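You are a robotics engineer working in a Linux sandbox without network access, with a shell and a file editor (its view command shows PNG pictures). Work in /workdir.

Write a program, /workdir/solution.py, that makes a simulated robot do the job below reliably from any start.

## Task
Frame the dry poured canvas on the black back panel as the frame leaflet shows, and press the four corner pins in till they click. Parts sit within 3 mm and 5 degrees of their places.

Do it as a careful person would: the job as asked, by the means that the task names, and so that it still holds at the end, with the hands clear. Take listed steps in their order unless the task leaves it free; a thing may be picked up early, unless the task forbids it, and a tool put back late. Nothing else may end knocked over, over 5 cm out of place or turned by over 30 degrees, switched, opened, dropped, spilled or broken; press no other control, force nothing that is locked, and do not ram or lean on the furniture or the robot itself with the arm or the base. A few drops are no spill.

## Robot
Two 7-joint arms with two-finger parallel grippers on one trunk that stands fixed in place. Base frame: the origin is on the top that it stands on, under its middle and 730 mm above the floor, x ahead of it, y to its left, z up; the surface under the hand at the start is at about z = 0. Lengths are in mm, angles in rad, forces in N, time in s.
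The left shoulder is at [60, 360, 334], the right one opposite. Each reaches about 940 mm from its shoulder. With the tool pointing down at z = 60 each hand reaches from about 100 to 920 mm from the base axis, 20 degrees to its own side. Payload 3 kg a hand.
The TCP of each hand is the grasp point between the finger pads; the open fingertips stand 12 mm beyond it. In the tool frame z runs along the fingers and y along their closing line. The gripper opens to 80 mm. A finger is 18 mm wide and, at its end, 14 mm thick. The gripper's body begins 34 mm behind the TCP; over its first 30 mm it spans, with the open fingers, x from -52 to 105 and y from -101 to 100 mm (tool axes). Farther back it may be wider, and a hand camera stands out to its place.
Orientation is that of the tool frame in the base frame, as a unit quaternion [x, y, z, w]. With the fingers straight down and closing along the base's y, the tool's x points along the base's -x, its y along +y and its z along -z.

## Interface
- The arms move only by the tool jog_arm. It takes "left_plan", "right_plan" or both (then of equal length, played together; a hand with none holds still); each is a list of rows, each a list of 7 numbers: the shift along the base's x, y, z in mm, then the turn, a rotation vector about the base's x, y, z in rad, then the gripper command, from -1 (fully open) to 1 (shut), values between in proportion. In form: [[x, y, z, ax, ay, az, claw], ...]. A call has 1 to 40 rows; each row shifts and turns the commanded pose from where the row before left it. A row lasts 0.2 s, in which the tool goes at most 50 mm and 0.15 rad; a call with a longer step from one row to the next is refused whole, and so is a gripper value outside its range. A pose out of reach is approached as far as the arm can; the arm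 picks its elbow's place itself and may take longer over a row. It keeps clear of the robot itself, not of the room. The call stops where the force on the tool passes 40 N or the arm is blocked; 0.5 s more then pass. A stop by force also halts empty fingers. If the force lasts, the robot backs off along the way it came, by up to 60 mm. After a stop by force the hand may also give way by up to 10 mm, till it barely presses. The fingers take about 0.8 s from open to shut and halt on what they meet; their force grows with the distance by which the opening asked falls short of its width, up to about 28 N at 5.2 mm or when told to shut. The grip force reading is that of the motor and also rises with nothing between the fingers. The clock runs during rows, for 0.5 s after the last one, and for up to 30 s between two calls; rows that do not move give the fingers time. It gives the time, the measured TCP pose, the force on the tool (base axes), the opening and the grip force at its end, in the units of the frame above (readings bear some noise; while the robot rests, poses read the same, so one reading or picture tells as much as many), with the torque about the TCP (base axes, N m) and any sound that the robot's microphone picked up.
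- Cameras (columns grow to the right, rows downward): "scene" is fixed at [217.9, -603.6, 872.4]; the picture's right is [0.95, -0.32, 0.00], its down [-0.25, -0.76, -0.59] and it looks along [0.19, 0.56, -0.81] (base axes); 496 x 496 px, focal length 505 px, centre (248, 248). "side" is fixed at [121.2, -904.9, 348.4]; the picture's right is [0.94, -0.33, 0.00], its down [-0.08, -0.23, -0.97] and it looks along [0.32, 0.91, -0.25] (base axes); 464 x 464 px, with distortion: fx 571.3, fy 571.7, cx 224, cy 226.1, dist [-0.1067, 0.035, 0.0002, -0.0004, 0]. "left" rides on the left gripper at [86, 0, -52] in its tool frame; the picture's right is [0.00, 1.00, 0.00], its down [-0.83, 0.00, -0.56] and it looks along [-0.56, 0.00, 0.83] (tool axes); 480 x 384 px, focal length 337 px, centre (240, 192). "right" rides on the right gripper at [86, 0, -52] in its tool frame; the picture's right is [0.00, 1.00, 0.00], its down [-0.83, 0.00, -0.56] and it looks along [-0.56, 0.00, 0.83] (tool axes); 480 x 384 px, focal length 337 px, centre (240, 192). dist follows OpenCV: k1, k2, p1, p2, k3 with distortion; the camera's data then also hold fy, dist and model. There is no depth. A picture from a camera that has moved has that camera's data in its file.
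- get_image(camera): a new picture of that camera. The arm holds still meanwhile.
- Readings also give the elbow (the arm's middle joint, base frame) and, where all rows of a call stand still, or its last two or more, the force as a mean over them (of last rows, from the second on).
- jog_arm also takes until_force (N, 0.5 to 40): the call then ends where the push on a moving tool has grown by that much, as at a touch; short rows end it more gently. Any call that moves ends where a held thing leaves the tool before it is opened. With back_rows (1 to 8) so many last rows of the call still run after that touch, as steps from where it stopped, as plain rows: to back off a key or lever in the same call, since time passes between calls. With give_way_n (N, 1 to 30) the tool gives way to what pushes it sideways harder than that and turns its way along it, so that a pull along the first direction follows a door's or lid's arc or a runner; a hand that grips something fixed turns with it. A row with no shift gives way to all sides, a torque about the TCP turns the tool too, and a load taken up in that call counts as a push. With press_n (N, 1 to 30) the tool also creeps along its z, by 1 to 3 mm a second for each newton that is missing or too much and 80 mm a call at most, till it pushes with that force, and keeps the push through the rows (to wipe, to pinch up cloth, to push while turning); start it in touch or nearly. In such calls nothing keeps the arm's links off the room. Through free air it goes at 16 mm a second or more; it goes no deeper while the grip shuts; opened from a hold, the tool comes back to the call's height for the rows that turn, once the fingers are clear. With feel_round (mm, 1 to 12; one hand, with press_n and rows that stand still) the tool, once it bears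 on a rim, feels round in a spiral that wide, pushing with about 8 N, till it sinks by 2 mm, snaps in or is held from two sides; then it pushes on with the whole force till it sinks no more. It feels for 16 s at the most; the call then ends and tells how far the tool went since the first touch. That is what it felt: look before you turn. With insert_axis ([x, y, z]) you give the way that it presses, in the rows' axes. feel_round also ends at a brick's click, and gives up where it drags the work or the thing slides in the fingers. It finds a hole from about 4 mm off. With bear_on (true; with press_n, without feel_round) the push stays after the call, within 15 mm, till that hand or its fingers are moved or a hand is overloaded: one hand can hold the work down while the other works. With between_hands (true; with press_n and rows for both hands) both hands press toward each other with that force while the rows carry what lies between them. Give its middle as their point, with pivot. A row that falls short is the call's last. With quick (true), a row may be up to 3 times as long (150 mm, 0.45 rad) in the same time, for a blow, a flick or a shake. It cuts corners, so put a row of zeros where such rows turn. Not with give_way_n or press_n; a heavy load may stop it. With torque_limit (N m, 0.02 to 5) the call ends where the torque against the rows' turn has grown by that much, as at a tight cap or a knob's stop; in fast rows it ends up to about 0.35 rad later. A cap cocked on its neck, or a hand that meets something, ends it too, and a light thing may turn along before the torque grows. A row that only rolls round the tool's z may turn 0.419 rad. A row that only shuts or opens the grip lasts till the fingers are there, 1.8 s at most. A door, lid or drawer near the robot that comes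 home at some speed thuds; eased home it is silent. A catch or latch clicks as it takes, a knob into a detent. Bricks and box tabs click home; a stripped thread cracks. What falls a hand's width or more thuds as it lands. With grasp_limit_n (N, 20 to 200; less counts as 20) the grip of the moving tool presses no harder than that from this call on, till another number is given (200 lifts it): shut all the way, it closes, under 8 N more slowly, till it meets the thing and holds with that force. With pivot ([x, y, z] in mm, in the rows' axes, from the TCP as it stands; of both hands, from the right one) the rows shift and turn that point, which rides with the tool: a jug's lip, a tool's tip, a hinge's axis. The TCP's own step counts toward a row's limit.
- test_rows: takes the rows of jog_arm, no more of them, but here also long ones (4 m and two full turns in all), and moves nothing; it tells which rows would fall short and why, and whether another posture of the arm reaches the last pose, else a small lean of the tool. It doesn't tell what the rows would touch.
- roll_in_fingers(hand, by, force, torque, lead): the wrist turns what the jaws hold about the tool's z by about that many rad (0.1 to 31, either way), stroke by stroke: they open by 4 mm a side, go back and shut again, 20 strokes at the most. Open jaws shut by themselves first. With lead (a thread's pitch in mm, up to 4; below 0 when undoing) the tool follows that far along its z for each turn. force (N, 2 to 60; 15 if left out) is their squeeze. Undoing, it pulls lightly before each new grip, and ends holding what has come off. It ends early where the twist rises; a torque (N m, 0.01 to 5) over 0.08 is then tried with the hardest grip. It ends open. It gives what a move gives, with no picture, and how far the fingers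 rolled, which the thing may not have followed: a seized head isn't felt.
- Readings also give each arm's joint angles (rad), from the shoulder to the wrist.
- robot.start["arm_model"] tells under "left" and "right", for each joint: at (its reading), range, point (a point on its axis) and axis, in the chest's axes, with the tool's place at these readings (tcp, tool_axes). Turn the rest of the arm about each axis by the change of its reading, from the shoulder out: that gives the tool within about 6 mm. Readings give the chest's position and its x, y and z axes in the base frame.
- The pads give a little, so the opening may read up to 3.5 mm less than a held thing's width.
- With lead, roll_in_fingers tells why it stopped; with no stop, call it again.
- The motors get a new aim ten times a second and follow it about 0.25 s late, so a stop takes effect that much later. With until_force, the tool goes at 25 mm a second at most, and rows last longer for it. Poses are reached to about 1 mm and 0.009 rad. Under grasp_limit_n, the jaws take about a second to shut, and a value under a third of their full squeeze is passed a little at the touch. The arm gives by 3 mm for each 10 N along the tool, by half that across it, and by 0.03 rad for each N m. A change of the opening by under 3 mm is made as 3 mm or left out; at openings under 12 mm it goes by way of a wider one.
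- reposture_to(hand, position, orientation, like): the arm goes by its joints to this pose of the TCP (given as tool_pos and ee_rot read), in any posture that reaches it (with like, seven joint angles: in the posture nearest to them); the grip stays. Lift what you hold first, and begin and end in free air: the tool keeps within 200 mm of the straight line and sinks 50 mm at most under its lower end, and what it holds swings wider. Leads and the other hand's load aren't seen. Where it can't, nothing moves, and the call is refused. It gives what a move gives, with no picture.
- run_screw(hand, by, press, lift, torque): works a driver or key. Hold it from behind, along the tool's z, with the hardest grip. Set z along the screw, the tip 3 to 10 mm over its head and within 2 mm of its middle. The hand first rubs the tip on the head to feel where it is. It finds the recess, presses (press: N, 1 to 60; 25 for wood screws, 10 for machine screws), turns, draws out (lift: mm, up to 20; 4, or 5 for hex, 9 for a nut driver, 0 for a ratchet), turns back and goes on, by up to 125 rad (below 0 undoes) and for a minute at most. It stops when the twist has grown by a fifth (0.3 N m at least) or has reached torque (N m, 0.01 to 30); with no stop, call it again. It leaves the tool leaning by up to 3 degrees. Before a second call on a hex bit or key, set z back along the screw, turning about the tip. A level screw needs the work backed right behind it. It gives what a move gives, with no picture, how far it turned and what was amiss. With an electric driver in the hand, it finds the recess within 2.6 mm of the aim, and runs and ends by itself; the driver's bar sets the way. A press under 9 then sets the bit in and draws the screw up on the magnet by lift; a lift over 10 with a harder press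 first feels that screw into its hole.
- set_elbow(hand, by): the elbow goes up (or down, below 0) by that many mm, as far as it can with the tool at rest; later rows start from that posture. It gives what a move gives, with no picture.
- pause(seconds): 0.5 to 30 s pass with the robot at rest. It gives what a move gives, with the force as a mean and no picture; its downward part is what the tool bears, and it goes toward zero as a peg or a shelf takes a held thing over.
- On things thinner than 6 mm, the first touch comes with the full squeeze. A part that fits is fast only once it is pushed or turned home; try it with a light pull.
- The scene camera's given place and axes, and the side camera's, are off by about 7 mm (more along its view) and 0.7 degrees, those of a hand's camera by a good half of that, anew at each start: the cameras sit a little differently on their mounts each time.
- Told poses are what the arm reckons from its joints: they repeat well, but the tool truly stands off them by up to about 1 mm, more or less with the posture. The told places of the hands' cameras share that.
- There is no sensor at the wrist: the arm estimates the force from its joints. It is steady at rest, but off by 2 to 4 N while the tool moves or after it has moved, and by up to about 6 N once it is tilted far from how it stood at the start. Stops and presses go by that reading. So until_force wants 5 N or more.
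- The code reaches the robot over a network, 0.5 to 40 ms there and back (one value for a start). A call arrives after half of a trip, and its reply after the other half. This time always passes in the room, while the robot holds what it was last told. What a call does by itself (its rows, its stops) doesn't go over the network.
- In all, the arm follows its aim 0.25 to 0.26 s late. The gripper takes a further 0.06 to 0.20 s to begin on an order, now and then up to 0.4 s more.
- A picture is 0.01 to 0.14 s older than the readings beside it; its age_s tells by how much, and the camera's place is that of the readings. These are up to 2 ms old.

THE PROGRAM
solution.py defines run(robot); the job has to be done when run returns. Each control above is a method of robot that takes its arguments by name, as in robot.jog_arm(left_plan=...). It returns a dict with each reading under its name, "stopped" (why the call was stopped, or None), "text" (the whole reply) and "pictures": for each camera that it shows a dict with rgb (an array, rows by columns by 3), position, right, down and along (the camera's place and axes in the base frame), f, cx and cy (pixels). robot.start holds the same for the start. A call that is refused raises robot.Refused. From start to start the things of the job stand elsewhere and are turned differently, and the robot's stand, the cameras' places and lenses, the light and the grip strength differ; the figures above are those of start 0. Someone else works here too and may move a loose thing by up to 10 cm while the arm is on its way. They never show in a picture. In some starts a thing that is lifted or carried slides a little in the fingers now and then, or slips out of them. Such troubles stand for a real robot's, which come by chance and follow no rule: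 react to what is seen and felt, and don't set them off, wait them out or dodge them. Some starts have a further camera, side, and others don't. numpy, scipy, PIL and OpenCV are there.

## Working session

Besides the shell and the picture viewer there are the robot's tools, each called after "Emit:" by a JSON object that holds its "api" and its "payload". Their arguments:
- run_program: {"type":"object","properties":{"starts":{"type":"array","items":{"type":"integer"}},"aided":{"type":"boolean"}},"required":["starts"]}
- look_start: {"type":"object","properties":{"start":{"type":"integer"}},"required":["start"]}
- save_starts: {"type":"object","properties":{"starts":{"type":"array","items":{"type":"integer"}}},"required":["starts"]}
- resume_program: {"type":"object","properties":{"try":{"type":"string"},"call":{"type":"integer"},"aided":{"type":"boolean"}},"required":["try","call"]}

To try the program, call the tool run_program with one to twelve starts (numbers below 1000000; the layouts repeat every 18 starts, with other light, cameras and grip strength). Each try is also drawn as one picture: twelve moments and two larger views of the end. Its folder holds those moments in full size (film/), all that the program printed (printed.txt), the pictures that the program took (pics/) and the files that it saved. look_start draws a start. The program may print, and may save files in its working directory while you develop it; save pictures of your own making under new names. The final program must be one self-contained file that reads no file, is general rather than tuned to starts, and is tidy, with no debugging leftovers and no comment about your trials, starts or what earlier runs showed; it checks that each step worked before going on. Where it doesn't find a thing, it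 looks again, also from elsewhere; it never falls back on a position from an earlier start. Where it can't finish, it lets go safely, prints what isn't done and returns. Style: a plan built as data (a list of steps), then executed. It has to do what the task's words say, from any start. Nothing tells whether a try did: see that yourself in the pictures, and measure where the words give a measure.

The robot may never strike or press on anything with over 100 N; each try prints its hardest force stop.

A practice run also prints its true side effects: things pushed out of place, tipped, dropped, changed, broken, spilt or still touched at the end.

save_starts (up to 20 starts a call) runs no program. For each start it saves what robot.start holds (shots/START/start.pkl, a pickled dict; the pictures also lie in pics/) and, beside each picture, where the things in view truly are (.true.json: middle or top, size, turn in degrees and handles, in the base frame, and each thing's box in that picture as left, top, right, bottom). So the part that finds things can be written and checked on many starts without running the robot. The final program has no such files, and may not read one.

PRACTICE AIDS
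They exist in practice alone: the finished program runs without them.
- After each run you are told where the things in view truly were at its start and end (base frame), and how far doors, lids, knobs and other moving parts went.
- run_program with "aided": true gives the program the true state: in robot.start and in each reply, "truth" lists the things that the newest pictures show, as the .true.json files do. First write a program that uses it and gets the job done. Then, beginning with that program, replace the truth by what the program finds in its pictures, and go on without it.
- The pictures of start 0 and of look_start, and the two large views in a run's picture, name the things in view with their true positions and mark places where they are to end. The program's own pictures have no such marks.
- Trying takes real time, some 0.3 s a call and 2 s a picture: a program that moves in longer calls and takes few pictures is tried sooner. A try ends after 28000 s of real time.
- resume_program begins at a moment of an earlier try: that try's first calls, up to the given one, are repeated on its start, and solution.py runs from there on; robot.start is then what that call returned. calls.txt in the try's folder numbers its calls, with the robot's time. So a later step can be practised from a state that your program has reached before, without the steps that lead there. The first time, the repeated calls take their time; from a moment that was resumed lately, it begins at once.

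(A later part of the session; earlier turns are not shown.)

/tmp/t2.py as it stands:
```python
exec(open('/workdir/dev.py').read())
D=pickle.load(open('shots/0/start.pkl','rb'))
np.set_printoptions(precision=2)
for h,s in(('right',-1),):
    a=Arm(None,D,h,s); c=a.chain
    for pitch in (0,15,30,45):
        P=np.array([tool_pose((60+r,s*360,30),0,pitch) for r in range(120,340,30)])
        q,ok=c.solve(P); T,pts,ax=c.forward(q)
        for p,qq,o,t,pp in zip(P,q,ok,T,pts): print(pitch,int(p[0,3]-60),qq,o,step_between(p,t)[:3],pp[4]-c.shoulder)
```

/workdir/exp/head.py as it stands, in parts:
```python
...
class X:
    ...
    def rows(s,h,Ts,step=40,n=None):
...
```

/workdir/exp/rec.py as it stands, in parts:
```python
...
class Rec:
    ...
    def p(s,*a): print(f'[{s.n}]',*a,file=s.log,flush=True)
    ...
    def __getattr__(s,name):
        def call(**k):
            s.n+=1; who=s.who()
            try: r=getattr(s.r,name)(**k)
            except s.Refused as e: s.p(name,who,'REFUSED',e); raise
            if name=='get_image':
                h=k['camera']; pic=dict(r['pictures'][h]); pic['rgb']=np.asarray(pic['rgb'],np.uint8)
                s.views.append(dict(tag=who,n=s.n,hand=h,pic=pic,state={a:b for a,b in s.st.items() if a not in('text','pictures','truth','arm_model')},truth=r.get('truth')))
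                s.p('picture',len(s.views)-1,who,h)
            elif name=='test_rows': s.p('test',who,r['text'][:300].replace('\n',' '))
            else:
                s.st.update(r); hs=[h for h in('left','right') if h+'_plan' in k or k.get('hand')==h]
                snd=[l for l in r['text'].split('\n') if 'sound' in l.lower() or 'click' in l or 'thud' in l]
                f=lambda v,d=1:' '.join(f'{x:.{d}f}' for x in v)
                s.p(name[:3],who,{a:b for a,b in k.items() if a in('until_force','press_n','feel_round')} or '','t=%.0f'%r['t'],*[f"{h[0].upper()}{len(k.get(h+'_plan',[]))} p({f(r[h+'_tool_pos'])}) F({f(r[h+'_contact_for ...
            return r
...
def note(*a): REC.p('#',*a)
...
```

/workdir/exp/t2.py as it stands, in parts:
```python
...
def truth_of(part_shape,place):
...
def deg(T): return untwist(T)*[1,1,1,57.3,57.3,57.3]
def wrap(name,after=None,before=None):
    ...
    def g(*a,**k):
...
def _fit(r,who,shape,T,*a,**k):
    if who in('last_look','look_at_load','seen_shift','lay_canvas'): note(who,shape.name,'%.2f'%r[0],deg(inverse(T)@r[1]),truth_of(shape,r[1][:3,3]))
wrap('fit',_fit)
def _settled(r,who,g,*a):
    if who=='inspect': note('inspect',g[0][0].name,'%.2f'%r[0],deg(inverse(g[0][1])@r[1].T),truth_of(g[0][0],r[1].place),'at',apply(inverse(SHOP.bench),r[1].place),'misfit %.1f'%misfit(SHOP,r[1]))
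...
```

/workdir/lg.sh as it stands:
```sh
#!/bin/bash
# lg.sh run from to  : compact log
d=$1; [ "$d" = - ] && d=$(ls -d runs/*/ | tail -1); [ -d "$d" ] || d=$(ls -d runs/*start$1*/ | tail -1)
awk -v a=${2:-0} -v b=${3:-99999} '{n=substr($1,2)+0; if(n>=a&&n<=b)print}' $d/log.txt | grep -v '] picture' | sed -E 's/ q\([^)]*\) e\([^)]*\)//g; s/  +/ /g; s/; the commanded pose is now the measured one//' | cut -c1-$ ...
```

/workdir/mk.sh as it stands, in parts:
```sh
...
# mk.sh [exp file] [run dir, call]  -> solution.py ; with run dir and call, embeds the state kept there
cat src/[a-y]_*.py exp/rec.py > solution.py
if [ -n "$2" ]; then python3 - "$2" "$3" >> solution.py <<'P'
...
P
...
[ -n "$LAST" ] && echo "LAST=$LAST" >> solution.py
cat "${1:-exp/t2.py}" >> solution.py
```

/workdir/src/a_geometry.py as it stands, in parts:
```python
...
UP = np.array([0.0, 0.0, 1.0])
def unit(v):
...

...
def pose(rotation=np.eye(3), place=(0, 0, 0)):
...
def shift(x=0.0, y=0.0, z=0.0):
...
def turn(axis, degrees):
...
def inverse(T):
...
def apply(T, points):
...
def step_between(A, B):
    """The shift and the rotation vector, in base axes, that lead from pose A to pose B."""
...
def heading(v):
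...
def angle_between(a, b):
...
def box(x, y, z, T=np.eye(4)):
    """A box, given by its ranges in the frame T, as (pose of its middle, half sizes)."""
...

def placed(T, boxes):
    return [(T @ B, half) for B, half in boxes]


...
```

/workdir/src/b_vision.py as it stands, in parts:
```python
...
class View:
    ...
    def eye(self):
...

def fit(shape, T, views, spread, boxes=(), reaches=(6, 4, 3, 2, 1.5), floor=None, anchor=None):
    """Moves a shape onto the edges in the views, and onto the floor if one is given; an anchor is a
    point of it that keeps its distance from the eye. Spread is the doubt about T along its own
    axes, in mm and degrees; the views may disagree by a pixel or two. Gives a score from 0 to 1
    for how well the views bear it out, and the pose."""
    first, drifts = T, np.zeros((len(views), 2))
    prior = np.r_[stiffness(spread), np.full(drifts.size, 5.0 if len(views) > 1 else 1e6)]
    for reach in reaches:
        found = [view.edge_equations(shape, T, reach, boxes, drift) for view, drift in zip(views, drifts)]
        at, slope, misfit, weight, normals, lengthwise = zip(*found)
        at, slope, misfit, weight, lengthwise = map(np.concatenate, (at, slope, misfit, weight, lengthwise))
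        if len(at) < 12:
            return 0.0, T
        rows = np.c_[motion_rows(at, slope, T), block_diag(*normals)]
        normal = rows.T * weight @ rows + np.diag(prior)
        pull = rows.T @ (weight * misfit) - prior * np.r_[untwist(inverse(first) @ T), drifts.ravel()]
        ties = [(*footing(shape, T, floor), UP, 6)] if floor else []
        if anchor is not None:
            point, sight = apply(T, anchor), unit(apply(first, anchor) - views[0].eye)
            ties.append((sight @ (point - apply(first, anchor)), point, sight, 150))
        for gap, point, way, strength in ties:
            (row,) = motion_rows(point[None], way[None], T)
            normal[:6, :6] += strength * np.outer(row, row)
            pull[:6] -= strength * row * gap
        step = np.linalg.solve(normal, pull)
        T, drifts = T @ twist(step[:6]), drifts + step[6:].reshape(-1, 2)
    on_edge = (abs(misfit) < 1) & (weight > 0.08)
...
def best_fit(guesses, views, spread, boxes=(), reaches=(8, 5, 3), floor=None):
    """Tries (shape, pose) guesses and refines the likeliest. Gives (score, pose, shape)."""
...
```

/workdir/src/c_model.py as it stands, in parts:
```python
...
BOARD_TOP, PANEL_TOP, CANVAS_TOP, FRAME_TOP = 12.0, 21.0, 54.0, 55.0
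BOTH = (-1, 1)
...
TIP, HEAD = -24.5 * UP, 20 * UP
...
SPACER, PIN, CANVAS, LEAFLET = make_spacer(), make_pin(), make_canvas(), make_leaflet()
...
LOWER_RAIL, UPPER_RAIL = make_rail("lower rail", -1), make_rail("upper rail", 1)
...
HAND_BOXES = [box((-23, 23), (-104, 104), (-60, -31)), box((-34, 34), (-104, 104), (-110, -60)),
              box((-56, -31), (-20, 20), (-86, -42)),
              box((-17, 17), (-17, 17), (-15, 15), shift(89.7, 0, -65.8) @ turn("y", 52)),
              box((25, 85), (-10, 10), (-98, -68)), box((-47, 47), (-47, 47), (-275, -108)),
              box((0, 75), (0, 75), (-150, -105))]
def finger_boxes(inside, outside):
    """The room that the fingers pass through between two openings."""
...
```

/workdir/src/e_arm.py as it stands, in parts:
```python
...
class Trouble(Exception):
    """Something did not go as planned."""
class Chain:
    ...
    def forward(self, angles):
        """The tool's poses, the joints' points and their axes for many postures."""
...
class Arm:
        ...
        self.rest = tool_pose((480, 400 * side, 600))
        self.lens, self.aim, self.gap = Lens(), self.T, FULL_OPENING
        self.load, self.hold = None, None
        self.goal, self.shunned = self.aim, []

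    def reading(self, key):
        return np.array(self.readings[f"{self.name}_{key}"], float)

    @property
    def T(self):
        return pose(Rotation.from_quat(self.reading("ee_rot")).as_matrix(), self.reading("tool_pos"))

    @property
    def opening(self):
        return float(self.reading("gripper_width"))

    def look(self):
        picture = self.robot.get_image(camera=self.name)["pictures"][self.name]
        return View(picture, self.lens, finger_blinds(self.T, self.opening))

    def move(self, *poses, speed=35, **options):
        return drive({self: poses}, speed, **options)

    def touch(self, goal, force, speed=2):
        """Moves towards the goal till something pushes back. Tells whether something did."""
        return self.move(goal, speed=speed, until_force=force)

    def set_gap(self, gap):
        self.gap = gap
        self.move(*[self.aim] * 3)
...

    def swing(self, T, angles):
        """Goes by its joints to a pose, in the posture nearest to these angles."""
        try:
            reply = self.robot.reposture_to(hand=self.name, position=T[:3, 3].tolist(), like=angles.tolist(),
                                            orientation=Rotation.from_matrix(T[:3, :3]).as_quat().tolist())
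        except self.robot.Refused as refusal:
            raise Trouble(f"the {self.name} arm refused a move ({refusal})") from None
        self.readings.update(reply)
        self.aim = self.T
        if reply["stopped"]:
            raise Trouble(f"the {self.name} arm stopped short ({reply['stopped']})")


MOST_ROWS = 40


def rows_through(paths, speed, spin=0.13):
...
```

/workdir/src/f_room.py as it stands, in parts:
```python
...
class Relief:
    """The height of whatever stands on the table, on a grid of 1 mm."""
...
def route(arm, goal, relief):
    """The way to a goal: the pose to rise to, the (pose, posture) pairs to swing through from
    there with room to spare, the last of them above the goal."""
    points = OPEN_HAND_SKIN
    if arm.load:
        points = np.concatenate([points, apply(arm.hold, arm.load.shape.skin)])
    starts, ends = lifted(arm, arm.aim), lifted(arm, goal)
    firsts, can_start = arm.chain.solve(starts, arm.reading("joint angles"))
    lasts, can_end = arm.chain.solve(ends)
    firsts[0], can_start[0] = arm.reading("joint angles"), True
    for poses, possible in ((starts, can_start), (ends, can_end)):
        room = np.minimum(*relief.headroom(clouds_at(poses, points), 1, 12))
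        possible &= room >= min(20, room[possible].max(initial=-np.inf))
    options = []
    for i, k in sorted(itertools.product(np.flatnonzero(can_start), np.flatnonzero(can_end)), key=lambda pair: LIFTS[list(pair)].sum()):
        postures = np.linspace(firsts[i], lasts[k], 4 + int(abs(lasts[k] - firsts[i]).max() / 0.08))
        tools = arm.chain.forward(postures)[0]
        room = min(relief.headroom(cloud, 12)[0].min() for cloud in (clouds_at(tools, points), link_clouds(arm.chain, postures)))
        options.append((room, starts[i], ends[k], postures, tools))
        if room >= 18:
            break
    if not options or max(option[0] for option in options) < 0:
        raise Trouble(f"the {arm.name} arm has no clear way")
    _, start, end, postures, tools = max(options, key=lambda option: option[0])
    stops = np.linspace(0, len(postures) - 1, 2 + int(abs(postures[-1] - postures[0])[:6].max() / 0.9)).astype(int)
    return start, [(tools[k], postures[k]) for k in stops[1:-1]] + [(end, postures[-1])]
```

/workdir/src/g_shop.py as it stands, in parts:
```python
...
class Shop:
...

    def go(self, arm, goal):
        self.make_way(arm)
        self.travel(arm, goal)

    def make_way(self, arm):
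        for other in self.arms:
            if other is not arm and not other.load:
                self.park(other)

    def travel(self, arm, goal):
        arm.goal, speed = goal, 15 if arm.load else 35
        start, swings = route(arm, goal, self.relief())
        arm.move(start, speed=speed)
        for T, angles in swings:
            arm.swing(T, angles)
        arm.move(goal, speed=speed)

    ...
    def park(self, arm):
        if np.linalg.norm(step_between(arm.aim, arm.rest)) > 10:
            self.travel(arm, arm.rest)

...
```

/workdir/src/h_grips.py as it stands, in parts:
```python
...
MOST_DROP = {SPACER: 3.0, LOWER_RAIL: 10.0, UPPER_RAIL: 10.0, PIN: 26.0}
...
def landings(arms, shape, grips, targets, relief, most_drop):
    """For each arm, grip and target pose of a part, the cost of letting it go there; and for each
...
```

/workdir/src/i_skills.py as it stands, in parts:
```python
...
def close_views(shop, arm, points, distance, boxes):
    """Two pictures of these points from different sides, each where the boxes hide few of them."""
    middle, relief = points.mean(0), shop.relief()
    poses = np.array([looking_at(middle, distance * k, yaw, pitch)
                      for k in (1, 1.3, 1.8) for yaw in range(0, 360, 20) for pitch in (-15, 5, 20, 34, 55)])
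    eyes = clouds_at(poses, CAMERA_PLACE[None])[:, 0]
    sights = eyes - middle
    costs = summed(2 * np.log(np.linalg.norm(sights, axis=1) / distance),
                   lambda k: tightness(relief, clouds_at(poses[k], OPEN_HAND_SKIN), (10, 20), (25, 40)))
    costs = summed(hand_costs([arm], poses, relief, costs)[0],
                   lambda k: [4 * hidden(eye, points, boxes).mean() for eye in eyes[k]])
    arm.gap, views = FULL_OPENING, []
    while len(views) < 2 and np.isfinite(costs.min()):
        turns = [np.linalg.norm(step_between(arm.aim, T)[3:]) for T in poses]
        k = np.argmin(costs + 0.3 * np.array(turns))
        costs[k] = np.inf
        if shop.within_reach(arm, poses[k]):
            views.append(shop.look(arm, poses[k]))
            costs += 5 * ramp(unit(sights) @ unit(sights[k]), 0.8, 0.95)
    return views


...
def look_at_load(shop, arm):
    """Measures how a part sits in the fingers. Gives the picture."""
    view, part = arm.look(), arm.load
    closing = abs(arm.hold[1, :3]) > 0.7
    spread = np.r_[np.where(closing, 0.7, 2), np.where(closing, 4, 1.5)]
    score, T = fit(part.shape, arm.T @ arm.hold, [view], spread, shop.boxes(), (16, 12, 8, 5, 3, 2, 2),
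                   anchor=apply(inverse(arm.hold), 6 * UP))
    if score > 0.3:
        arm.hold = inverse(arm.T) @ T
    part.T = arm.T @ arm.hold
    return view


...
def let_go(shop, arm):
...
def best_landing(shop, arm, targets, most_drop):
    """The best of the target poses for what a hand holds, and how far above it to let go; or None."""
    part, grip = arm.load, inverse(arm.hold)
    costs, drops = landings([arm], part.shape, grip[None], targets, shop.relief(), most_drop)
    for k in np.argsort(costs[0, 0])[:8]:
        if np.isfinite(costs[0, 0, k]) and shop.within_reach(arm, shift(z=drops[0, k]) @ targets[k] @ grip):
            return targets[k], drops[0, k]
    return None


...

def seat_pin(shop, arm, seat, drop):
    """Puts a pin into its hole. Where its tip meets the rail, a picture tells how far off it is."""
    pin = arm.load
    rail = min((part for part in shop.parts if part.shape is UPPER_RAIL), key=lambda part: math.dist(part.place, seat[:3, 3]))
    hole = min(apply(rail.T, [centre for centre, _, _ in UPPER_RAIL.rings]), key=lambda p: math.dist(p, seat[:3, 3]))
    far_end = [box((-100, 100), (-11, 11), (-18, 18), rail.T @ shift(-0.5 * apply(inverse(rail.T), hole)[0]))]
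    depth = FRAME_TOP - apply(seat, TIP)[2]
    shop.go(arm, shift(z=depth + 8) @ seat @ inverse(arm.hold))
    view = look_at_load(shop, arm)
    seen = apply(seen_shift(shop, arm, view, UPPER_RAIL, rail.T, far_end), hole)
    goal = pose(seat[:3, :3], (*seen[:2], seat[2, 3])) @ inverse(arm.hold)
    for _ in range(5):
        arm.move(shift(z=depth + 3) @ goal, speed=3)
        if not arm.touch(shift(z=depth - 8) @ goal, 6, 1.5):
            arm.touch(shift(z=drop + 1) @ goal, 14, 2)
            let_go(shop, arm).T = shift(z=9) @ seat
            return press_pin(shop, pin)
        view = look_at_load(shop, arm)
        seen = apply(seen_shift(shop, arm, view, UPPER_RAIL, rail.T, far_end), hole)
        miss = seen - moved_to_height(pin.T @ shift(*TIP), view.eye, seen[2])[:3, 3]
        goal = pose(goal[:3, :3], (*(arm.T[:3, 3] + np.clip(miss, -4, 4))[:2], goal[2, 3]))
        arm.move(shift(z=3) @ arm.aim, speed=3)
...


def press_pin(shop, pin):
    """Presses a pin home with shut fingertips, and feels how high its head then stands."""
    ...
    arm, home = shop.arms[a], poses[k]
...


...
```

View /workdir/v/a.png

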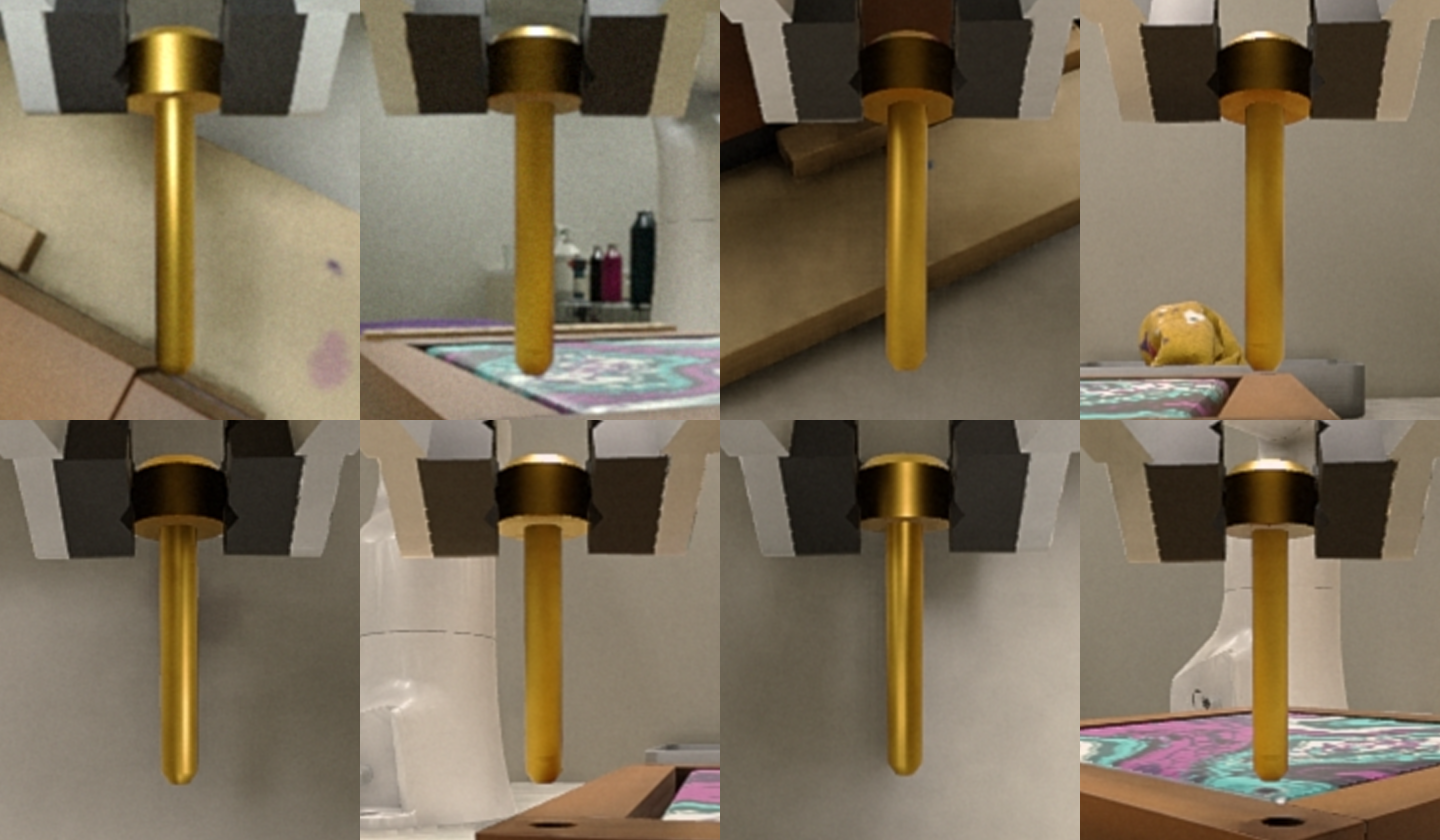

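```bash
cd /workdir; W=150 ./lg.sh 214 28 40 | grep -v seen_shift; W=150 ./lg.sh 214 104 113 | grep -v seen_shift;  W=150 ./lg.sh 214 162 171 | grep -v seen_shift; W=150 ./lg.sh 214 352 361 | grep -v seen_shift;  W=150 ./lg.sh 214 745 767 | grep -v seen_shift
```

```text
[28] jog seat_pin t=659 L2 p(445.0 145.7 113.3) F(-1.7 0.6 -0.3) w13.3 
[29] # look_at_load pin 0.78 [ 1.8 0.5 -0. 1. -4.3 -0. ] true-est [0.3 2.8 0.6] tilt 1
[30] jog seat_pin t=660 L3 p(444.8 144.4 109.0) F(-1.8 0.1 0.5) w13.3 
[31] jog seat_pin/touch {'until_force': 6} t=662 L8 p(445.5 144.4 105.3) F(-2.1 -0.4 2.0) w13.3 stopped in row 6 (left hand): the force on the tool ch
[32] # look_at_load pin 0.62 [ 0.7 0.3 0. 0.4 -1.8 -0. ] true-est [0.1 2.9 0.3] tilt 4
[33] jog seat_pin t=663 L2 p(445.0 144.2 107.5) F(-1.9 -0.6 -0.9) w13.3 
[34] jog seat_pin t=664 L1 p(445.5 145.5 108.7) F(-1.8 -0.8 -0.8) w13.3 
[35] jog seat_pin/touch {'until_force': 6} t=665 L8 p(446.2 145.3 105.5) F(-2.0 -0.2 1.2) w13.3 stopped in row 5 (left hand): the force on the tool ch
[36] # look_at_load pin 0.72 [ 0.9 0.1 -0.3 0.5 -2.1 -0. ] true-est [-0.1 3.9 0.3] tilt 3
[37] jog seat_pin t=666 L2 p(445.2 145.3 107.6) F(-1.3 -0.2 -0.9) w13.3 
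[38] jog seat_pin t=667 L2 p(446.1 149.3 108.6) F(-2.0 -1.1 -0.8) w13.3 
[39] jog seat_pin/touch {'until_force': 6} t=668 L8 p(446.6 149.2 105.4) F(-1.7 -0.3 0.6) w13.3 stopped in row 5 (left hand): the force on the tool ch
[40] # look_at_load pin 0.59 [-0.1 0.4 0.4 -0.1 -0.1 -0. ] true-est [0.2 4.1 1. ] tilt 3
[104] jog seat_pin t=754 R4 p(442.5 -49.7 112.5) F(-1.2 -0.8 1.5) w13.4 
[105] # look_at_load pin 0.80 [ 2.6 0.5 0.5 0.7 -6.5 0. ] true-est [-0.8 -3.7 0.2] tilt 2
[106] jog seat_pin t=756 R4 p(443.1 -52.4 109.0) F(-1.0 -0.3 0.3) w13.4 
[107] jog seat_pin/touch {'until_force': 6} t=757 R8 p(444.1 -52.3 105.5) F(-0.4 -0.7 1.0) w13.4 stopped in row 5 (right hand): the force on the tool 
[108] # look_at_load pin 0.75 [-0.5 -0.1 0. 0.1 1.2 0. ] true-est [-0.8 -3.6 0.2] tilt 9
[109] jog seat_pin t=758 R2 p(443.0 -52.8 107.9) F(-1.1 -0.7 -0.9) w13.4 
[110] jog seat_pin t=759 R2 p(443.7 -48.6 108.6) F(0.0 -0.8 -0.8) w13.4 
[111] jog seat_pin/touch {'until_force': 6} t=761 R8 p(443.7 -48.8 105.6) F(-1.0 -1.0 0.3) w13.4 stopped in row 5 (right hand): the force on the tool 
[112] # look_at_load pin 0.78 [-0. -0.2 -0.2 0.2 0.3 0. ] true-est [-0.5 -3.2 0.2] tilt 9
[113] jog seat_pin t=762 R2 p(443.6 -48.8 108.1) F(-0.9 -0.5 -1.3) w13.4 
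[162] jog seat_pin t=835 R4 p(265.3 -51.4 108.8) F(0.3 0.6 0.4) w13.4 
[163] # look_at_load pin 0.84 [ 2.4 -0.5 -1.1 0.1 -5.9 -0. ] true-est [ 0.2 -3.1 0.2] tilt 1
[164] jog seat_pin t=836 R4 p(266.7 -50.1 105.9) F(-0.5 -0.1 0.2) w13.4 
[165] jog seat_pin/touch {'until_force': 6} t=838 R8 p(266.7 -50.6 103.1) F(0.4 0.0 1.0) w13.4 stopped in row 5 (right hand): the force on the tool ch
[166] # look_at_load pin 0.78 [ 0.4 -0.2 -0.3 -0. -1. 0. ] true-est [ 0.1 -4.1 0.3] tilt 5
[167] jog seat_pin t=839 R2 p(266.6 -50.5 105.8) F(-1.0 -0.3 0.1) w13.4 
[168] jog seat_pin t=840 R1 p(267.2 -51.8 106.9) F(-1.3 0.1 -0.2) w13.4 
[169] jog seat_pin/touch {'until_force': 6} t=841 R8 p(267.2 -51.8 103.2) F(0.6 0.2 0.6) w13.4 stopped in row 5 (right hand): the force on the tool ch
[170] # look_at_load pin 0.73 [-0.1 0.1 0.2 0. 0.1 0. ] true-est [-0.3 -3.6 1. ] tilt 6
[171] jog seat_pin t=842 R2 p(267.0 -51.7 106.5) F(-0.1 -1.0 -1.5) w13.4 
[352] jog seat_pin t=1090 L4 p(249.1 257.5 116.8) F(0.9 -1.5 -0.8) w13.4 
[353] rep seat_pin/swing t=1093 L0 p(355.6 191.0 135.1) F(1.3 -2.4 0.4) w13.4 
[354] rep seat_pin/swing t=1096 L0 p(451.5 131.8 135.8) F(-1.4 -3.0 0.7) w13.4 
[355] jog seat_pin t=1097 L2 p(451.4 132.1 110.6) F(0.5 -2.3 1.5) w13.4 
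[356] # look_at_load pin 0.73 [-0.1 -1.1 -0.4 -0.1 0.6 0. ] true-est [1. 0.1 0.2] tilt 1
[357] jog seat_pin t=1098 L2 p(451.0 130.3 106.5) F(1.0 -2.9 1.6) w13.4 
[358] jog seat_pin/touch {'until_force': 6} t=1100 L8 p(450.2 130.3 95.2) F(0.7 -2.6 2.0) w13.4 
[359] jog seat_pin/touch {'until_force': 14} t=1103 L13 p(450.7 130.4 76.7) F(1.6 -3.6 -2.9) w13.4 stopped in row 13 (left hand): the force on the too
[360] jog seat_pin/let_go/set_gap t=1104 L3 p(450.7 130.4 78.4) F(1.0 -2.7 0.1) w21.4 
[361] jog seat_pin/let_go t=1106 L5 p(450.2 130.7 114.0) F(1.1 -2.5 -0.6) w21.4 
[745] test best_landing/within_reach/reaches right hand would fall short: row 2, 3 (row 2: the arm would meet the robot's body; short by 98.0 mm and 0
[745] # LAND 9.203102967805577
[746] jog seat_pin t=1645 R6 p(495.7 -147.9 145.0) F(0.1 1.1 -0.6) w13.7 
[747] rep seat_pin/swing t=1649 R0 p(408.0 65.6 138.4) F(0.9 -0.3 1.6) w13.7 
[748] rep seat_pin/swing t=1653 R0 p(271.2 143.1 134.3) F(1.0 -0.5 0.8) w13.6 
[749] jog seat_pin t=1654 R2 p(271.1 142.9 109.0) F(0.5 0.6 1.6) w13.6 
[750] # look_at_load pin 0.75 [ 0.1 -0. 0.3 0.4 -0.7 0. ] true-est [2.6 1.3 0.1] tilt 4
[751] jog seat_pin t=1654 R2 p(272.3 141.9 103.4) F(0.5 1.8 1.3) w13.6 
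[752] jog seat_pin/touch {'until_force': 6} t=1656 R8 p(271.9 141.9 100.4) F(-0.4 0.9 2.0) w13.6 stopped in row 6 (right hand): the force on the tool 
[753] # look_at_load pin 0.69 [-0.3 0.2 0.2 1. 0.7 0.1] true-est [1.3 0. 0.6] tilt 4
[754] jog seat_pin t=1657 R2 p(271.8 141.8 104.1) F(0.4 0.7 1.3) w13.6 
[755] jog seat_pin t=1658 R2 p(275.7 145.7 103.8) F(0.6 0.1 0.0) w13.6 
[756] jog seat_pin/touch {'until_force': 6} t=1660 R8 p(275.8 145.7 100.4) F(0.8 0.4 2.0) w13.6 stopped in row 4 (right hand): the force on the tool c
[757] # look_at_load pin 0.69 [-0.1 -0. 0. 0.1 0.3 0.1] true-est [ 1.5 -0.2 0.6] tilt 4
[758] jog seat_pin t=1661 R2 p(275.6 145.6 103.6) F(1.0 -0.1 1.1) w13.6 
[759] jog seat_pin t=1662 R2 p(280.0 149.5 104.3) F(0.6 -0.6 0.0) w13.6 
[760] jog seat_pin/touch {'until_force': 6} t=1663 R8 p(279.8 149.2 100.7) F(0.4 0.4 2.0) w13.6 stopped in row 5 (right hand): the force on the tool c
[761] # look_at_load pin 0.73 [-0. 0.2 -0. 0.6 0.2 0.1] true-est [2.1 0.5 0.4] tilt 5
[762] jog seat_pin t=1664 R2 p(279.8 149.2 103.9) F(-0.1 1.6 0.4) w13.6 
[763] jog seat_pin t=1665 R2 p(283.3 152.9 103.6) F(0.6 0.7 0.7) w13.6 
[764] jog seat_pin/touch {'until_force': 6} t=1667 R8 p(283.8 153.7 93.1) F(-0.8 2.5 0.9) w13.4 
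[765] jog seat_pin/touch {'until_force': 14} t=1670 R11 p(284.0 153.8 70.6) F(1.5 2.8 2.2) w13.4 
[766] jog seat_pin/let_go/set_gap t=1671 R3 p(284.0 153.8 70.6) F(0.3 0.2 1.3) w21.5 
[767] jog seat_pin/let_go t=1673 R5 p(283.8 153.2 108.2) F(0.4 0.9 -0.4) w21.5 
```

```bash
cd /workdir; sed -n '/^\[4[89]\]/,/^\[70\]/p' runs/026_start214/log.txt | grep -v picture | cut -c1-260; grep -c REFUSED runs/026_start214/log.txt; sed -n 50,62p runs/026_start214/calls.txt | cut -c1-330
```

```text
[48] # look_at_load pin 0.73 [-1.5 -0.2 -0.2 -0.5  3.8  0. ] true-est [-0.7  2.4  1.1] tilt 4
[48] # seen_shift upper rail 0.68 [ 0.7  0.8 -0.  -0.   0.  -0.1] true-est [-0.6  2.1  0.7] tilt 0
[49] jog seat_pin  t=676 L2 p(446.3 147.2 107.9) F(-2.6 -0.1 -3.0) w13.3 q(0.3 0.3 -0.0 2.5 1.2 0.9 -2.6) e(214 319 619) 
[49] # SAYS Trying again: a pin does not go into its hole.
[50] jog recover  t=678 L4 p(446.1 147.1 127.8) F(-1.9 -1.0 -2.4) w13.4 q(0.3 0.2 -0.0 2.5 1.1 1.0 -2.6) e(198 324 628) 
[51] test recover/lay_down/within_reach/reaches left hand would fall short: row 5 (row 5: joint 7 at its end (1 is at the shoulder); short by 13.0 mm and 0.262 rad; another posture of the arm reaches the last pose)
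[52] test recover/lay_down/within_reach/reaches left hand would fall short: row 5 (row 5: joint 7 at its end (1 is at the shoulder); short by 12.0 mm and 0.244 rad; another posture of the arm reaches the last pose)
[53] test recover/lay_down/within_reach/reaches every row is in reach
[54] jog recover/lay_down  t=684 L1 p(446.1 147.1 127.8) F(-1.9 -0.9 -2.5) w13.4 q(0.3 0.2 -0.0 2.5 1.1 1.0 -2.6) e(198 324 628) 
[55] reposture_to recover/lay_down/swing REFUSED it found no way there; nothing moved
[55] # SAYS Trying again: the left arm refused a move (it found no way there; nothing moved).
[56] jog recover  t=685 L4 p(446.2 147.2 148.5) F(-1.7 -0.3 -2.2) w13.4 q(0.3 0.1 -0.0 2.5 1.1 1.0 -2.5) e(182 329 635) 
[57] test recover/lay_down/within_reach/reaches every row is in reach
[58] test recover/lay_down/within_reach/reaches every row is in reach
[59] test recover/lay_down/within_reach/reaches every row is in reach
[60] jog recover/lay_down  t=692 L1 p(446.3 147.2 148.3) F(-1.6 -0.3 -2.1) w13.4 q(0.3 0.1 -0.0 2.5 1.1 1.0 -2.5) e(182 328 635) 
[61] reposture_to recover/lay_down/swing REFUSED it found no way there; nothing moved
[61] # SAYS Trying again: the left arm refused a move (it found no way there; nothing moved).
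[62] jog recover  t=693 L4 p(446.1 147.3 167.8) F(-1.0 -1.2 -0.7) w13.4 q(0.3 0.1 -0.0 2.5 1.1 1.0 -2.5) e(167 333 641) 
[63] test recover/lay_down/within_reach/reaches every row is in reach
[64] test recover/lay_down/within_reach/reaches every row is in reach
[65] test recover/lay_down/within_reach/reaches every row is in reach
[66] jog recover/lay_down  t=700 L1 p(446.3 147.2 167.8) F(-1.0 -1.1 -0.7) w13.4 q(0.3 0.1 -0.0 2.5 1.1 1.0 -2.5) e(167 333 641) 
[67] rep recover/lay_down/swing  t=704 L0 p(468.3 223.0 73.5) F(-0.7 -2.0 0.7) w13.4 q(0.2 0.4 0.0 2.2 0.2 1.1 0.0) e(260 309 587) 
[68] jog recover/lay_down  t=705 L2 p(469.2 222.6 48.2) F(0.1 -2.7 2.1) w13.4 q(0.2 0.5 0.0 2.2 0.2 1.0 0.0) e(275 306 574) 
[69] # look_at_load pin 0.81 [ 0.1 -0.4  0.8  0.1 -0.6 -0. ] true-est [-0.6  0.2  1.7] tilt 86
[70] jog recover/lay_down  t=706 L3 p(468.3 222.8 33.6) F(0.1 -3.5 2.1) w13.4 q(0.2 0.5 0.0 2.2 0.2 1.0 0.0) e(283 303 565) 
8
50 138.6 s get_image
51 139.9 s jog_arm
52 141.6 s jog_arm
53 143.1 s jog_arm
54 144.4 s jog_arm
55 145.7 s jog_arm
56 145.7 s get_image
57 146.2 s test_rows
58 151.2 s jog_arm
59 151.4 s get_image
60 152.5 s jog_arm
61 154.6 s jog_arm
62 155.7 s jog_arm
```

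```bash
cd /workdir; grep -B1 -A0 REFUSED runs/026_start214/log.txt | cut -c1-200 | grep -v '^--'; ls runs/026_start214 | head -20
```

```text
[54] jog recover/lay_down  t=684 L1 p(446.1 147.1 127.8) F(-1.9 -0.9 -2.5) w13.4 q(0.3 0.2 -0.0 2.5 1.1 1.0 -2.6) e(198 324 628) 
[55] reposture_to recover/lay_down/swing REFUSED it found no way there; nothing moved
[60] jog recover/lay_down  t=692 L1 p(446.3 147.2 148.3) F(-1.6 -0.3 -2.1) w13.4 q(0.3 0.1 -0.0 2.5 1.1 1.0 -2.5) e(182 328 635) 
[61] reposture_to recover/lay_down/swing REFUSED it found no way there; nothing moved
[309] jog recover/lay_down  t=1025 L2 p(443.5 150.8 151.6) F(-1.1 0.8 -1.9) w13.4 q(0.3 0.0 0.0 2.6 1.3 0.7 -2.4) e(146 329 648) 
[310] reposture_to recover/lay_down/swing REFUSED it found no way there; nothing moved
[313] jog recover/lay_down  t=1031 L1 p(444.0 150.7 172.1) F(-1.8 0.2 -3.0) w13.4 q(0.3 -0.0 0.0 2.6 1.3 0.7 -2.3) e(128 336 653) 
[314] reposture_to recover/lay_down/swing REFUSED it found no way there; nothing moved
[317] jog recover/lay_down  t=1036 L1 p(444.2 150.1 192.0) F(-2.4 -0.8 -3.3) w13.4 q(0.3 -0.1 0.0 2.6 1.2 0.7 -2.3) e(111 342 656) 
[318] reposture_to recover/lay_down/swing REFUSED it found no way there; nothing moved
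[421] jog recover/lay_down  t=1190 L1 p(268.2 142.8 125.9) F(-1.2 -0.7 -0.8) w13.6 q(0.5 -0.1 0.0 2.8 1.0 0.9 -2.7) e(111 334 656) 
[422] reposture_to recover/lay_down/swing REFUSED it found no way there; nothing moved
[620] jog seat_pin  t=1468 L4 p(266.5 -323.2 115.3) F(-0.6 -2.0 -1.2) w13.4 q(1.1 0.7 0.2 1.7 -0.2 0.6 -2.5) e(160 111 521) 
[621] reposture_to seat_pin/swing REFUSED it found no way there; nothing moved
[661] jog seat_pin  t=1522 L1 p(474.0 293.1 67.0) F(-1.4 0.0 -1.8) w13.4 q(0.0 0.3 0.0 2.5 1.1 0.6 0.6) e(222 353 618) 
[662] reposture_to seat_pin/swing REFUSED it found no way there; nothing moved
calls.txt
film
film.png
log.txt
out.pkl
pics
printed.txt
solution.py
states.pkl
```

```bash
cd /workdir; python3 - <<'E'
import re
def sub(f,a,b,n=1):
    s=open(f).read(); assert s.count(a)>=1,(f,a); s=s.replace(a,b) if n==0 else s.replace(a,b,n); open(f,'w').write(s)
# geometry: beam
sub('src/a_geometry.py','''def placed(T, boxes):''','''def beam(start, end, half):
    """A box of square section round the line between two points."""
    along = unit(end - start)
    across = unit(np.cross(along, UP) + 1e-6)
    return (pose(np.c_[across, np.cross(along, across), along], (start + end) / 2),
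            half + math.dist(start, end) / 2 * UP)


def placed(T, boxes):''')
# fit: anchors
sub('src/b_vision.py','floor=None, anchor=None):','floor=None, anchors=()):')
sub('src/b_vision.py','''an anchor is a
    point of it that keeps its distance from the eye.''','''anchors are
    points of it that keep their distance from the eye.''')
sub('src/b_vision.py','        if anchor is not None:\n','        for anchor in anchors:\n')
# arm
sub('src/e_arm.py','''    def look(self):
        picture''','''    @property
    def boxes(self):
        """The room that the arm and its hand take up."""
        _, (points,), (axes,) = self.chain.forward(self.reading("joint angles")[None])
        shoulder, elbow, wrist = points[[1, 3, 4]]
        links = [beam(shoulder, elbow, 65), beam(elbow, wrist, 70), beam(*wrist + 55 * np.outer(BOTH, axes[5]), 58)]
        return links + placed(self.T, HAND_BOXES + finger_boxes(self.opening, self.opening))

    @property
    def parked(self):
        return np.linalg.norm(step_between(self.aim, self.rest)) < 10

    def look(self):
        picture''')
s=open('src/e_arm.py').read()
a=s.index('    def swing('); b=s.index('\n\nMOST_ROWS')
s=s[:a]+'''    def swing(self, poses, angles):
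        """Goes by its joints to the last of the poses, in the posture nearest to these angles, or
        else through all of them by rows."""
        place, rotation = poses[-1][:3, 3], Rotation.from_matrix(poses[-1][:3, :3])
        try:
            reply = self.robot.reposture_to(hand=self.name, position=place.tolist(), like=angles.tolist(),
                                            orientation=rotation.as_quat().tolist())
        except self.robot.Refused:
            self.move(*poses, speed=15)
            return
        self.readings.update(reply)
        self.aim = self.T
        if reply["stopped"]:
            raise Trouble(f"the {self.name} arm stopped short ({reply['stopped']})")
'''+s[b:]
open('src/e_arm.py','w').write(s)
sub('src/f_room.py','''    """The way to a goal: the pose to rise to, the (pose, posture) pairs to swing through from
    there with room to spare, the last of them above the goal."""''','''    """The way to a goal: the pose to rise to, and the swings from there to above the goal, each as
    the poses that it passes and the posture that it ends in."""''')
sub('src/f_room.py','''    return start, [(tools[k], postures[k]) for k in stops[1:-1]] + [(end, postures[-1])]''','''    tools[-1] = end
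    return start, [(tools[i + 1:k + 1], postures[k]) for i, k in zip(stops, stops[1:])]''')
sub('src/g_shop.py','''    def go(self, arm, goal):''','''    def other(self, arm):
        return self.left if arm is self.right else self.right

    def room_for(self, arm):
        """The relief that an arm has to keep clear of, with the other one if that is at work."""
        return Relief([] if self.other(arm).parked else self.other(arm).boxes, self.relief())

    def go(self, arm, goal):''')
sub('src/g_shop.py','''        for other in self.arms:
            if other is not arm and not other.load:
                self.park(other)
''','''        if not self.other(arm).load:
            self.park(self.other(arm))
''')
sub('src/g_shop.py','route(arm, goal, self.relief())','route(arm, goal, self.room_for(arm))')
sub('src/g_shop.py','''        for T, angles in swings:
            arm.swing(T, angles)''','''        for poses, angles in swings:
            arm.swing(poses, angles)''')
sub('src/g_shop.py','if np.linalg.norm(step_between(arm.aim, arm.rest)) > 10:','if not arm.parked:')
# skills
sub('src/i_skills.py','''    middle, relief = points.mean(0), shop.relief()
''','''    shop.make_way(arm)
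    middle, relief = points.mean(0), shop.room_for(arm)
''')
sub('src/i_skills.py','''    score, T = fit(part.shape, arm.T @ arm.hold, [view], spread, shop.boxes(), (16, 12, 8, 5, 3, 2, 2),
                   anchor=apply(inverse(arm.hold), 6 * UP))''','''    anchors = [TIP, HEAD] if part.shape is PIN else [apply(inverse(arm.hold), 6 * UP)]
    score, T = fit(part.shape, arm.T @ arm.hold, [view], spread, shop.boxes(), (16, 12, 8, 5, 3, 2, 2), anchors=anchors)''')
s=open('src/i_skills.py').read()
a=s.index('def seat_pin('); b=s.index('def press_pin(')
s=s[:a]+'''def watch_pin(shop, arm, seat):
    """Measures, with the other hand's camera, how a pin sits in the fingers and where the hole
    under it is. Gives the seat as it is seen."""
    rail = min((part for part in shop.parts if part.shape is UPPER_RAIL), key=lambda part: math.dist(part.place, seat[:3, 3]))
    hole = min((centre for centre, _, _ in UPPER_RAIL.rings), key=lambda p: math.dist(apply(rail.T, p), seat[:3, 3]))
    pin, boxes = arm.T @ arm.hold, shop.scenery + shop.boxes(rail) + arm.boxes
    views = close_views(shop, shop.other(arm), apply(pin, np.outer(range(-30, 10, 3), UP)), 170, boxes)
    if len(views) < 2:
        return seat
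    pivot = pose(arm.T[:3, :3], apply(pin, HEAD))
    guesses = [(PIN, pivot @ turn("y", a) @ inverse(pivot) @ pin) for a in range(-21, 22, 7)]
    pin_score, pin, _ = best_fit(guesses, views, (3, 3, 3, 6, 6, 0), boxes + rail.boxes)
    far_end = box((-100, 100), (-11, 11), (-18, 18), rail.T @ shift(-0.6 * hole[0]))
    rail_score, seen = fit(UPPER_RAIL, rail.T, views, (2, 2, 2, 0.2, 0.2, 0.2), [*boxes, *placed(pin, PIN.boxes), far_end])
    if pin_score > 0.4:
        arm.hold = inverse(arm.T) @ pin
    if pin_score > 0.4 and rail_score > 0.3:
        return pose(seat[:3, :3], apply(seen, hole) - (FRAME_TOP - seat[2, 3]) * UP)
    return seat


def seat_pin(shop, arm, seat):
    """Puts a pin into its hole as deep as the fingers can go, and presses it home."""
    pin, depth = arm.load, FRAME_TOP - apply(seat, TIP)[2]
    for _ in range(3):
        shop.go(arm, shift(z=depth + 8) @ seat @ inverse(arm.hold))
        look_at_load(shop, arm)
        seen = watch_pin(shop, arm, seat)
        shop.make_way(arm)
        spun = seen @ turn("z", heading(apply(inverse(seen) @ shift(*seen[:3, 3] - arm.T[:3, 3]) @ arm.T @ pose(arm.hold[:3, :3]), (1, 0, 0))))
        goal = spun @ inverse(arm.hold)
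        ((cost,),), (drop,) = (a[0:1] for a in landings([arm], PIN, inverse(arm.hold)[None], spun[None], shop.relief(), MOST_DROP[PIN]))
        if not np.isfinite(cost):
            break
        arm.move(shift(z=depth + 8) @ goal, shift(z=depth + 3) @ goal, speed=3)
        if not arm.touch(shift(z=depth - 8) @ goal, 6, 1.5):
            arm.touch(shift(z=drop[0] + 1) @ goal, 14, 2)
            let_go(shop, arm).T = shift(z=9) @ seat
            return press_pin(shop, pin)
        arm.move(shift(z=8) @ arm.aim, speed=3)
    raise Trouble("a pin does not go into its hole")


'''+s[b:]
open('src/i_skills.py','w').write(s)
E
```

```text
(no output)
```

```bash
cd /workdir; python3 - <<'E'
def sub(f,a,b,n=1):
    s=open(f).read(); assert s.count(a)>=1,(f,a); s=s.replace(a,b) if n==0 else s.replace(a,b,n); open(f,'w').write(s)
s=open('src/i_skills.py').read()
a=s.index('def seat_pin('); b=s.index('def press_pin(')
s=s[:a]+'''def seat_pin(shop, arm, seat, drop):
    """Puts a pin into its hole as deep as the fingers can go, and presses it home."""
    pin, depth = arm.load, FRAME_TOP - apply(seat, TIP)[2]
    shop.go(arm, shift(z=depth + 8) @ seat @ inverse(arm.hold))
    look_at_load(shop, arm)
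    for _ in range(3):
        landing = best_landing(shop, arm, [watch_pin(shop, arm, seat)], MOST_DROP[PIN])
        if landing is None:
            break
        goal, drop = landing[0] @ inverse(arm.hold), landing[1]
        arm.move(shift(z=depth + 8) @ goal, shift(z=depth + 3) @ goal, speed=3)
        if not arm.touch(shift(z=depth - 8) @ goal, 6, 1.5):
            arm.touch(shift(z=drop + 1) @ goal, 14, 2)
            let_go(shop, arm).T = shift(z=9) @ seat
            return press_pin(shop, pin)
        arm.move(shift(z=8) @ arm.aim, speed=3)
    raise Trouble("a pin does not go into its hole")


'''+s[b:]
open('src/i_skills.py','w').write(s)
sub('src/i_skills.py','grip[None], targets, shop.relief(), most_drop)','grip[None], np.array(targets), shop.relief(), most_drop)')
sub('exp/t2.py',"'seen_shift','lay_canvas')","'seen_shift','lay_canvas','watch_pin')")
sub('exp/t2.py',"def _settled(","""def _bf(r,who,g,*a,**k):
    if who=='watch_pin': note(who,'pin %.2f'%r[0],deg(inverse(g[len(g)//2][1])@r[1]),truth_of(PIN,r[1][:3,3]),'est tilt %.1f'%angle_between(r[1][:3,2],UP))
wrap('best_fit',_bf)
def _settled(""")
sub('exp/rec.py',"s.p(name,who,'REFUSED',e)","s.p(name,who,'REFUSED',e,np.round(k.get('position',0)),np.round(k.get('like',0),2))")
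E
./mk.sh exp/t2.py 024 288; python3 -c "import solution"
```

```text
(no output)
```

Emit:
{"api": "resume_program", "payload": {"try": "runs/024_start214", "call": 288, "aided": true}}

```text
start 214: the program ran to its end; ended at 992 s after 257 calls; force stops 0; side effects: none; picture: runs/027_start214/film.png
truly, at the start (base frame, mm): canvas spacer middle [293.0, -232.0, 25.0], turned -90.0 degrees; canvas spacer middle [218.0, -217.0, 25.0], turned 88.0 degrees; dry poured canvas middle [413.0, -232.0, 51.0], turned -90.0 degrees; lower frame rail middle [336.0, 183.0, 29.0], turned -3.0 degrees; upper frame rail middle [375.0, 279.0, 29.0], turned 175.0 degrees; lower frame rail middle [353.0, 329.0, 29.0], turned 0.0 degrees; upper frame rail middle [443.0, 413.0, 29.0], turned -175.0 degrees; corner pin middle [496.0, -129.0, 17.0], turned 18.0 degrees; corner pin middle [287.0, -337.0, 12.0], turned -92.0 degrees; corner pin middle [229.0, 121.0, 17.0], turned 94.0 degrees; corner pin middle [509.0, 13.0, 12.0], turned -27.0 degrees; frame leaflet middle [647.0, 48.0, 133.0], turned -90.0 degrees; framing board middle [353.0, 48.0, 28.0], turned -90.0 degrees; back panel middle [353.0, 48.0, 21.0], turned -90.0 degrees; folded purple paint shirt middle [339.0, -457.0, 31.0], turned -89.0 degrees; yellow paint shirt middle [369.0, 571.0, 36.0], its own corners (two of the hem, then the upper outer ends) [[373.0, 492.0, 5.0], [365.0, 564.0, 5.0], [467.0, 620.0, 5.0], [292.0, 516.0, 5.0]], the middle of its top edge [392.0, 655.0, 9.0], 20% lying open
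truly, at the end (base frame, mm): dry poured canvas middle [353.0, 49.0, 46.0], turned -90.0 degrees; lower frame rail middle [444.0, 48.0, 38.0], turned 90.0 degrees; upper frame rail middle [354.0, 138.0, 38.0], turned -180.0 degrees; lower frame rail middle [264.0, 48.0, 38.0], turned -90.0 degrees; upper frame rail middle [354.0, -42.0, 38.0], turned 180.0 degrees; corner pin middle [264.0, -42.0, 39.0], turned -100.0 degrees; corner pin middle [264.0, 138.0, 39.0], turned -29.0 degrees; corner pin middle [444.0, 138.0, 40.0], turned 78.0 degrees; corner pin middle [444.0, -42.0, 40.0], turned -96.0 degrees
The canvas is framed.
```

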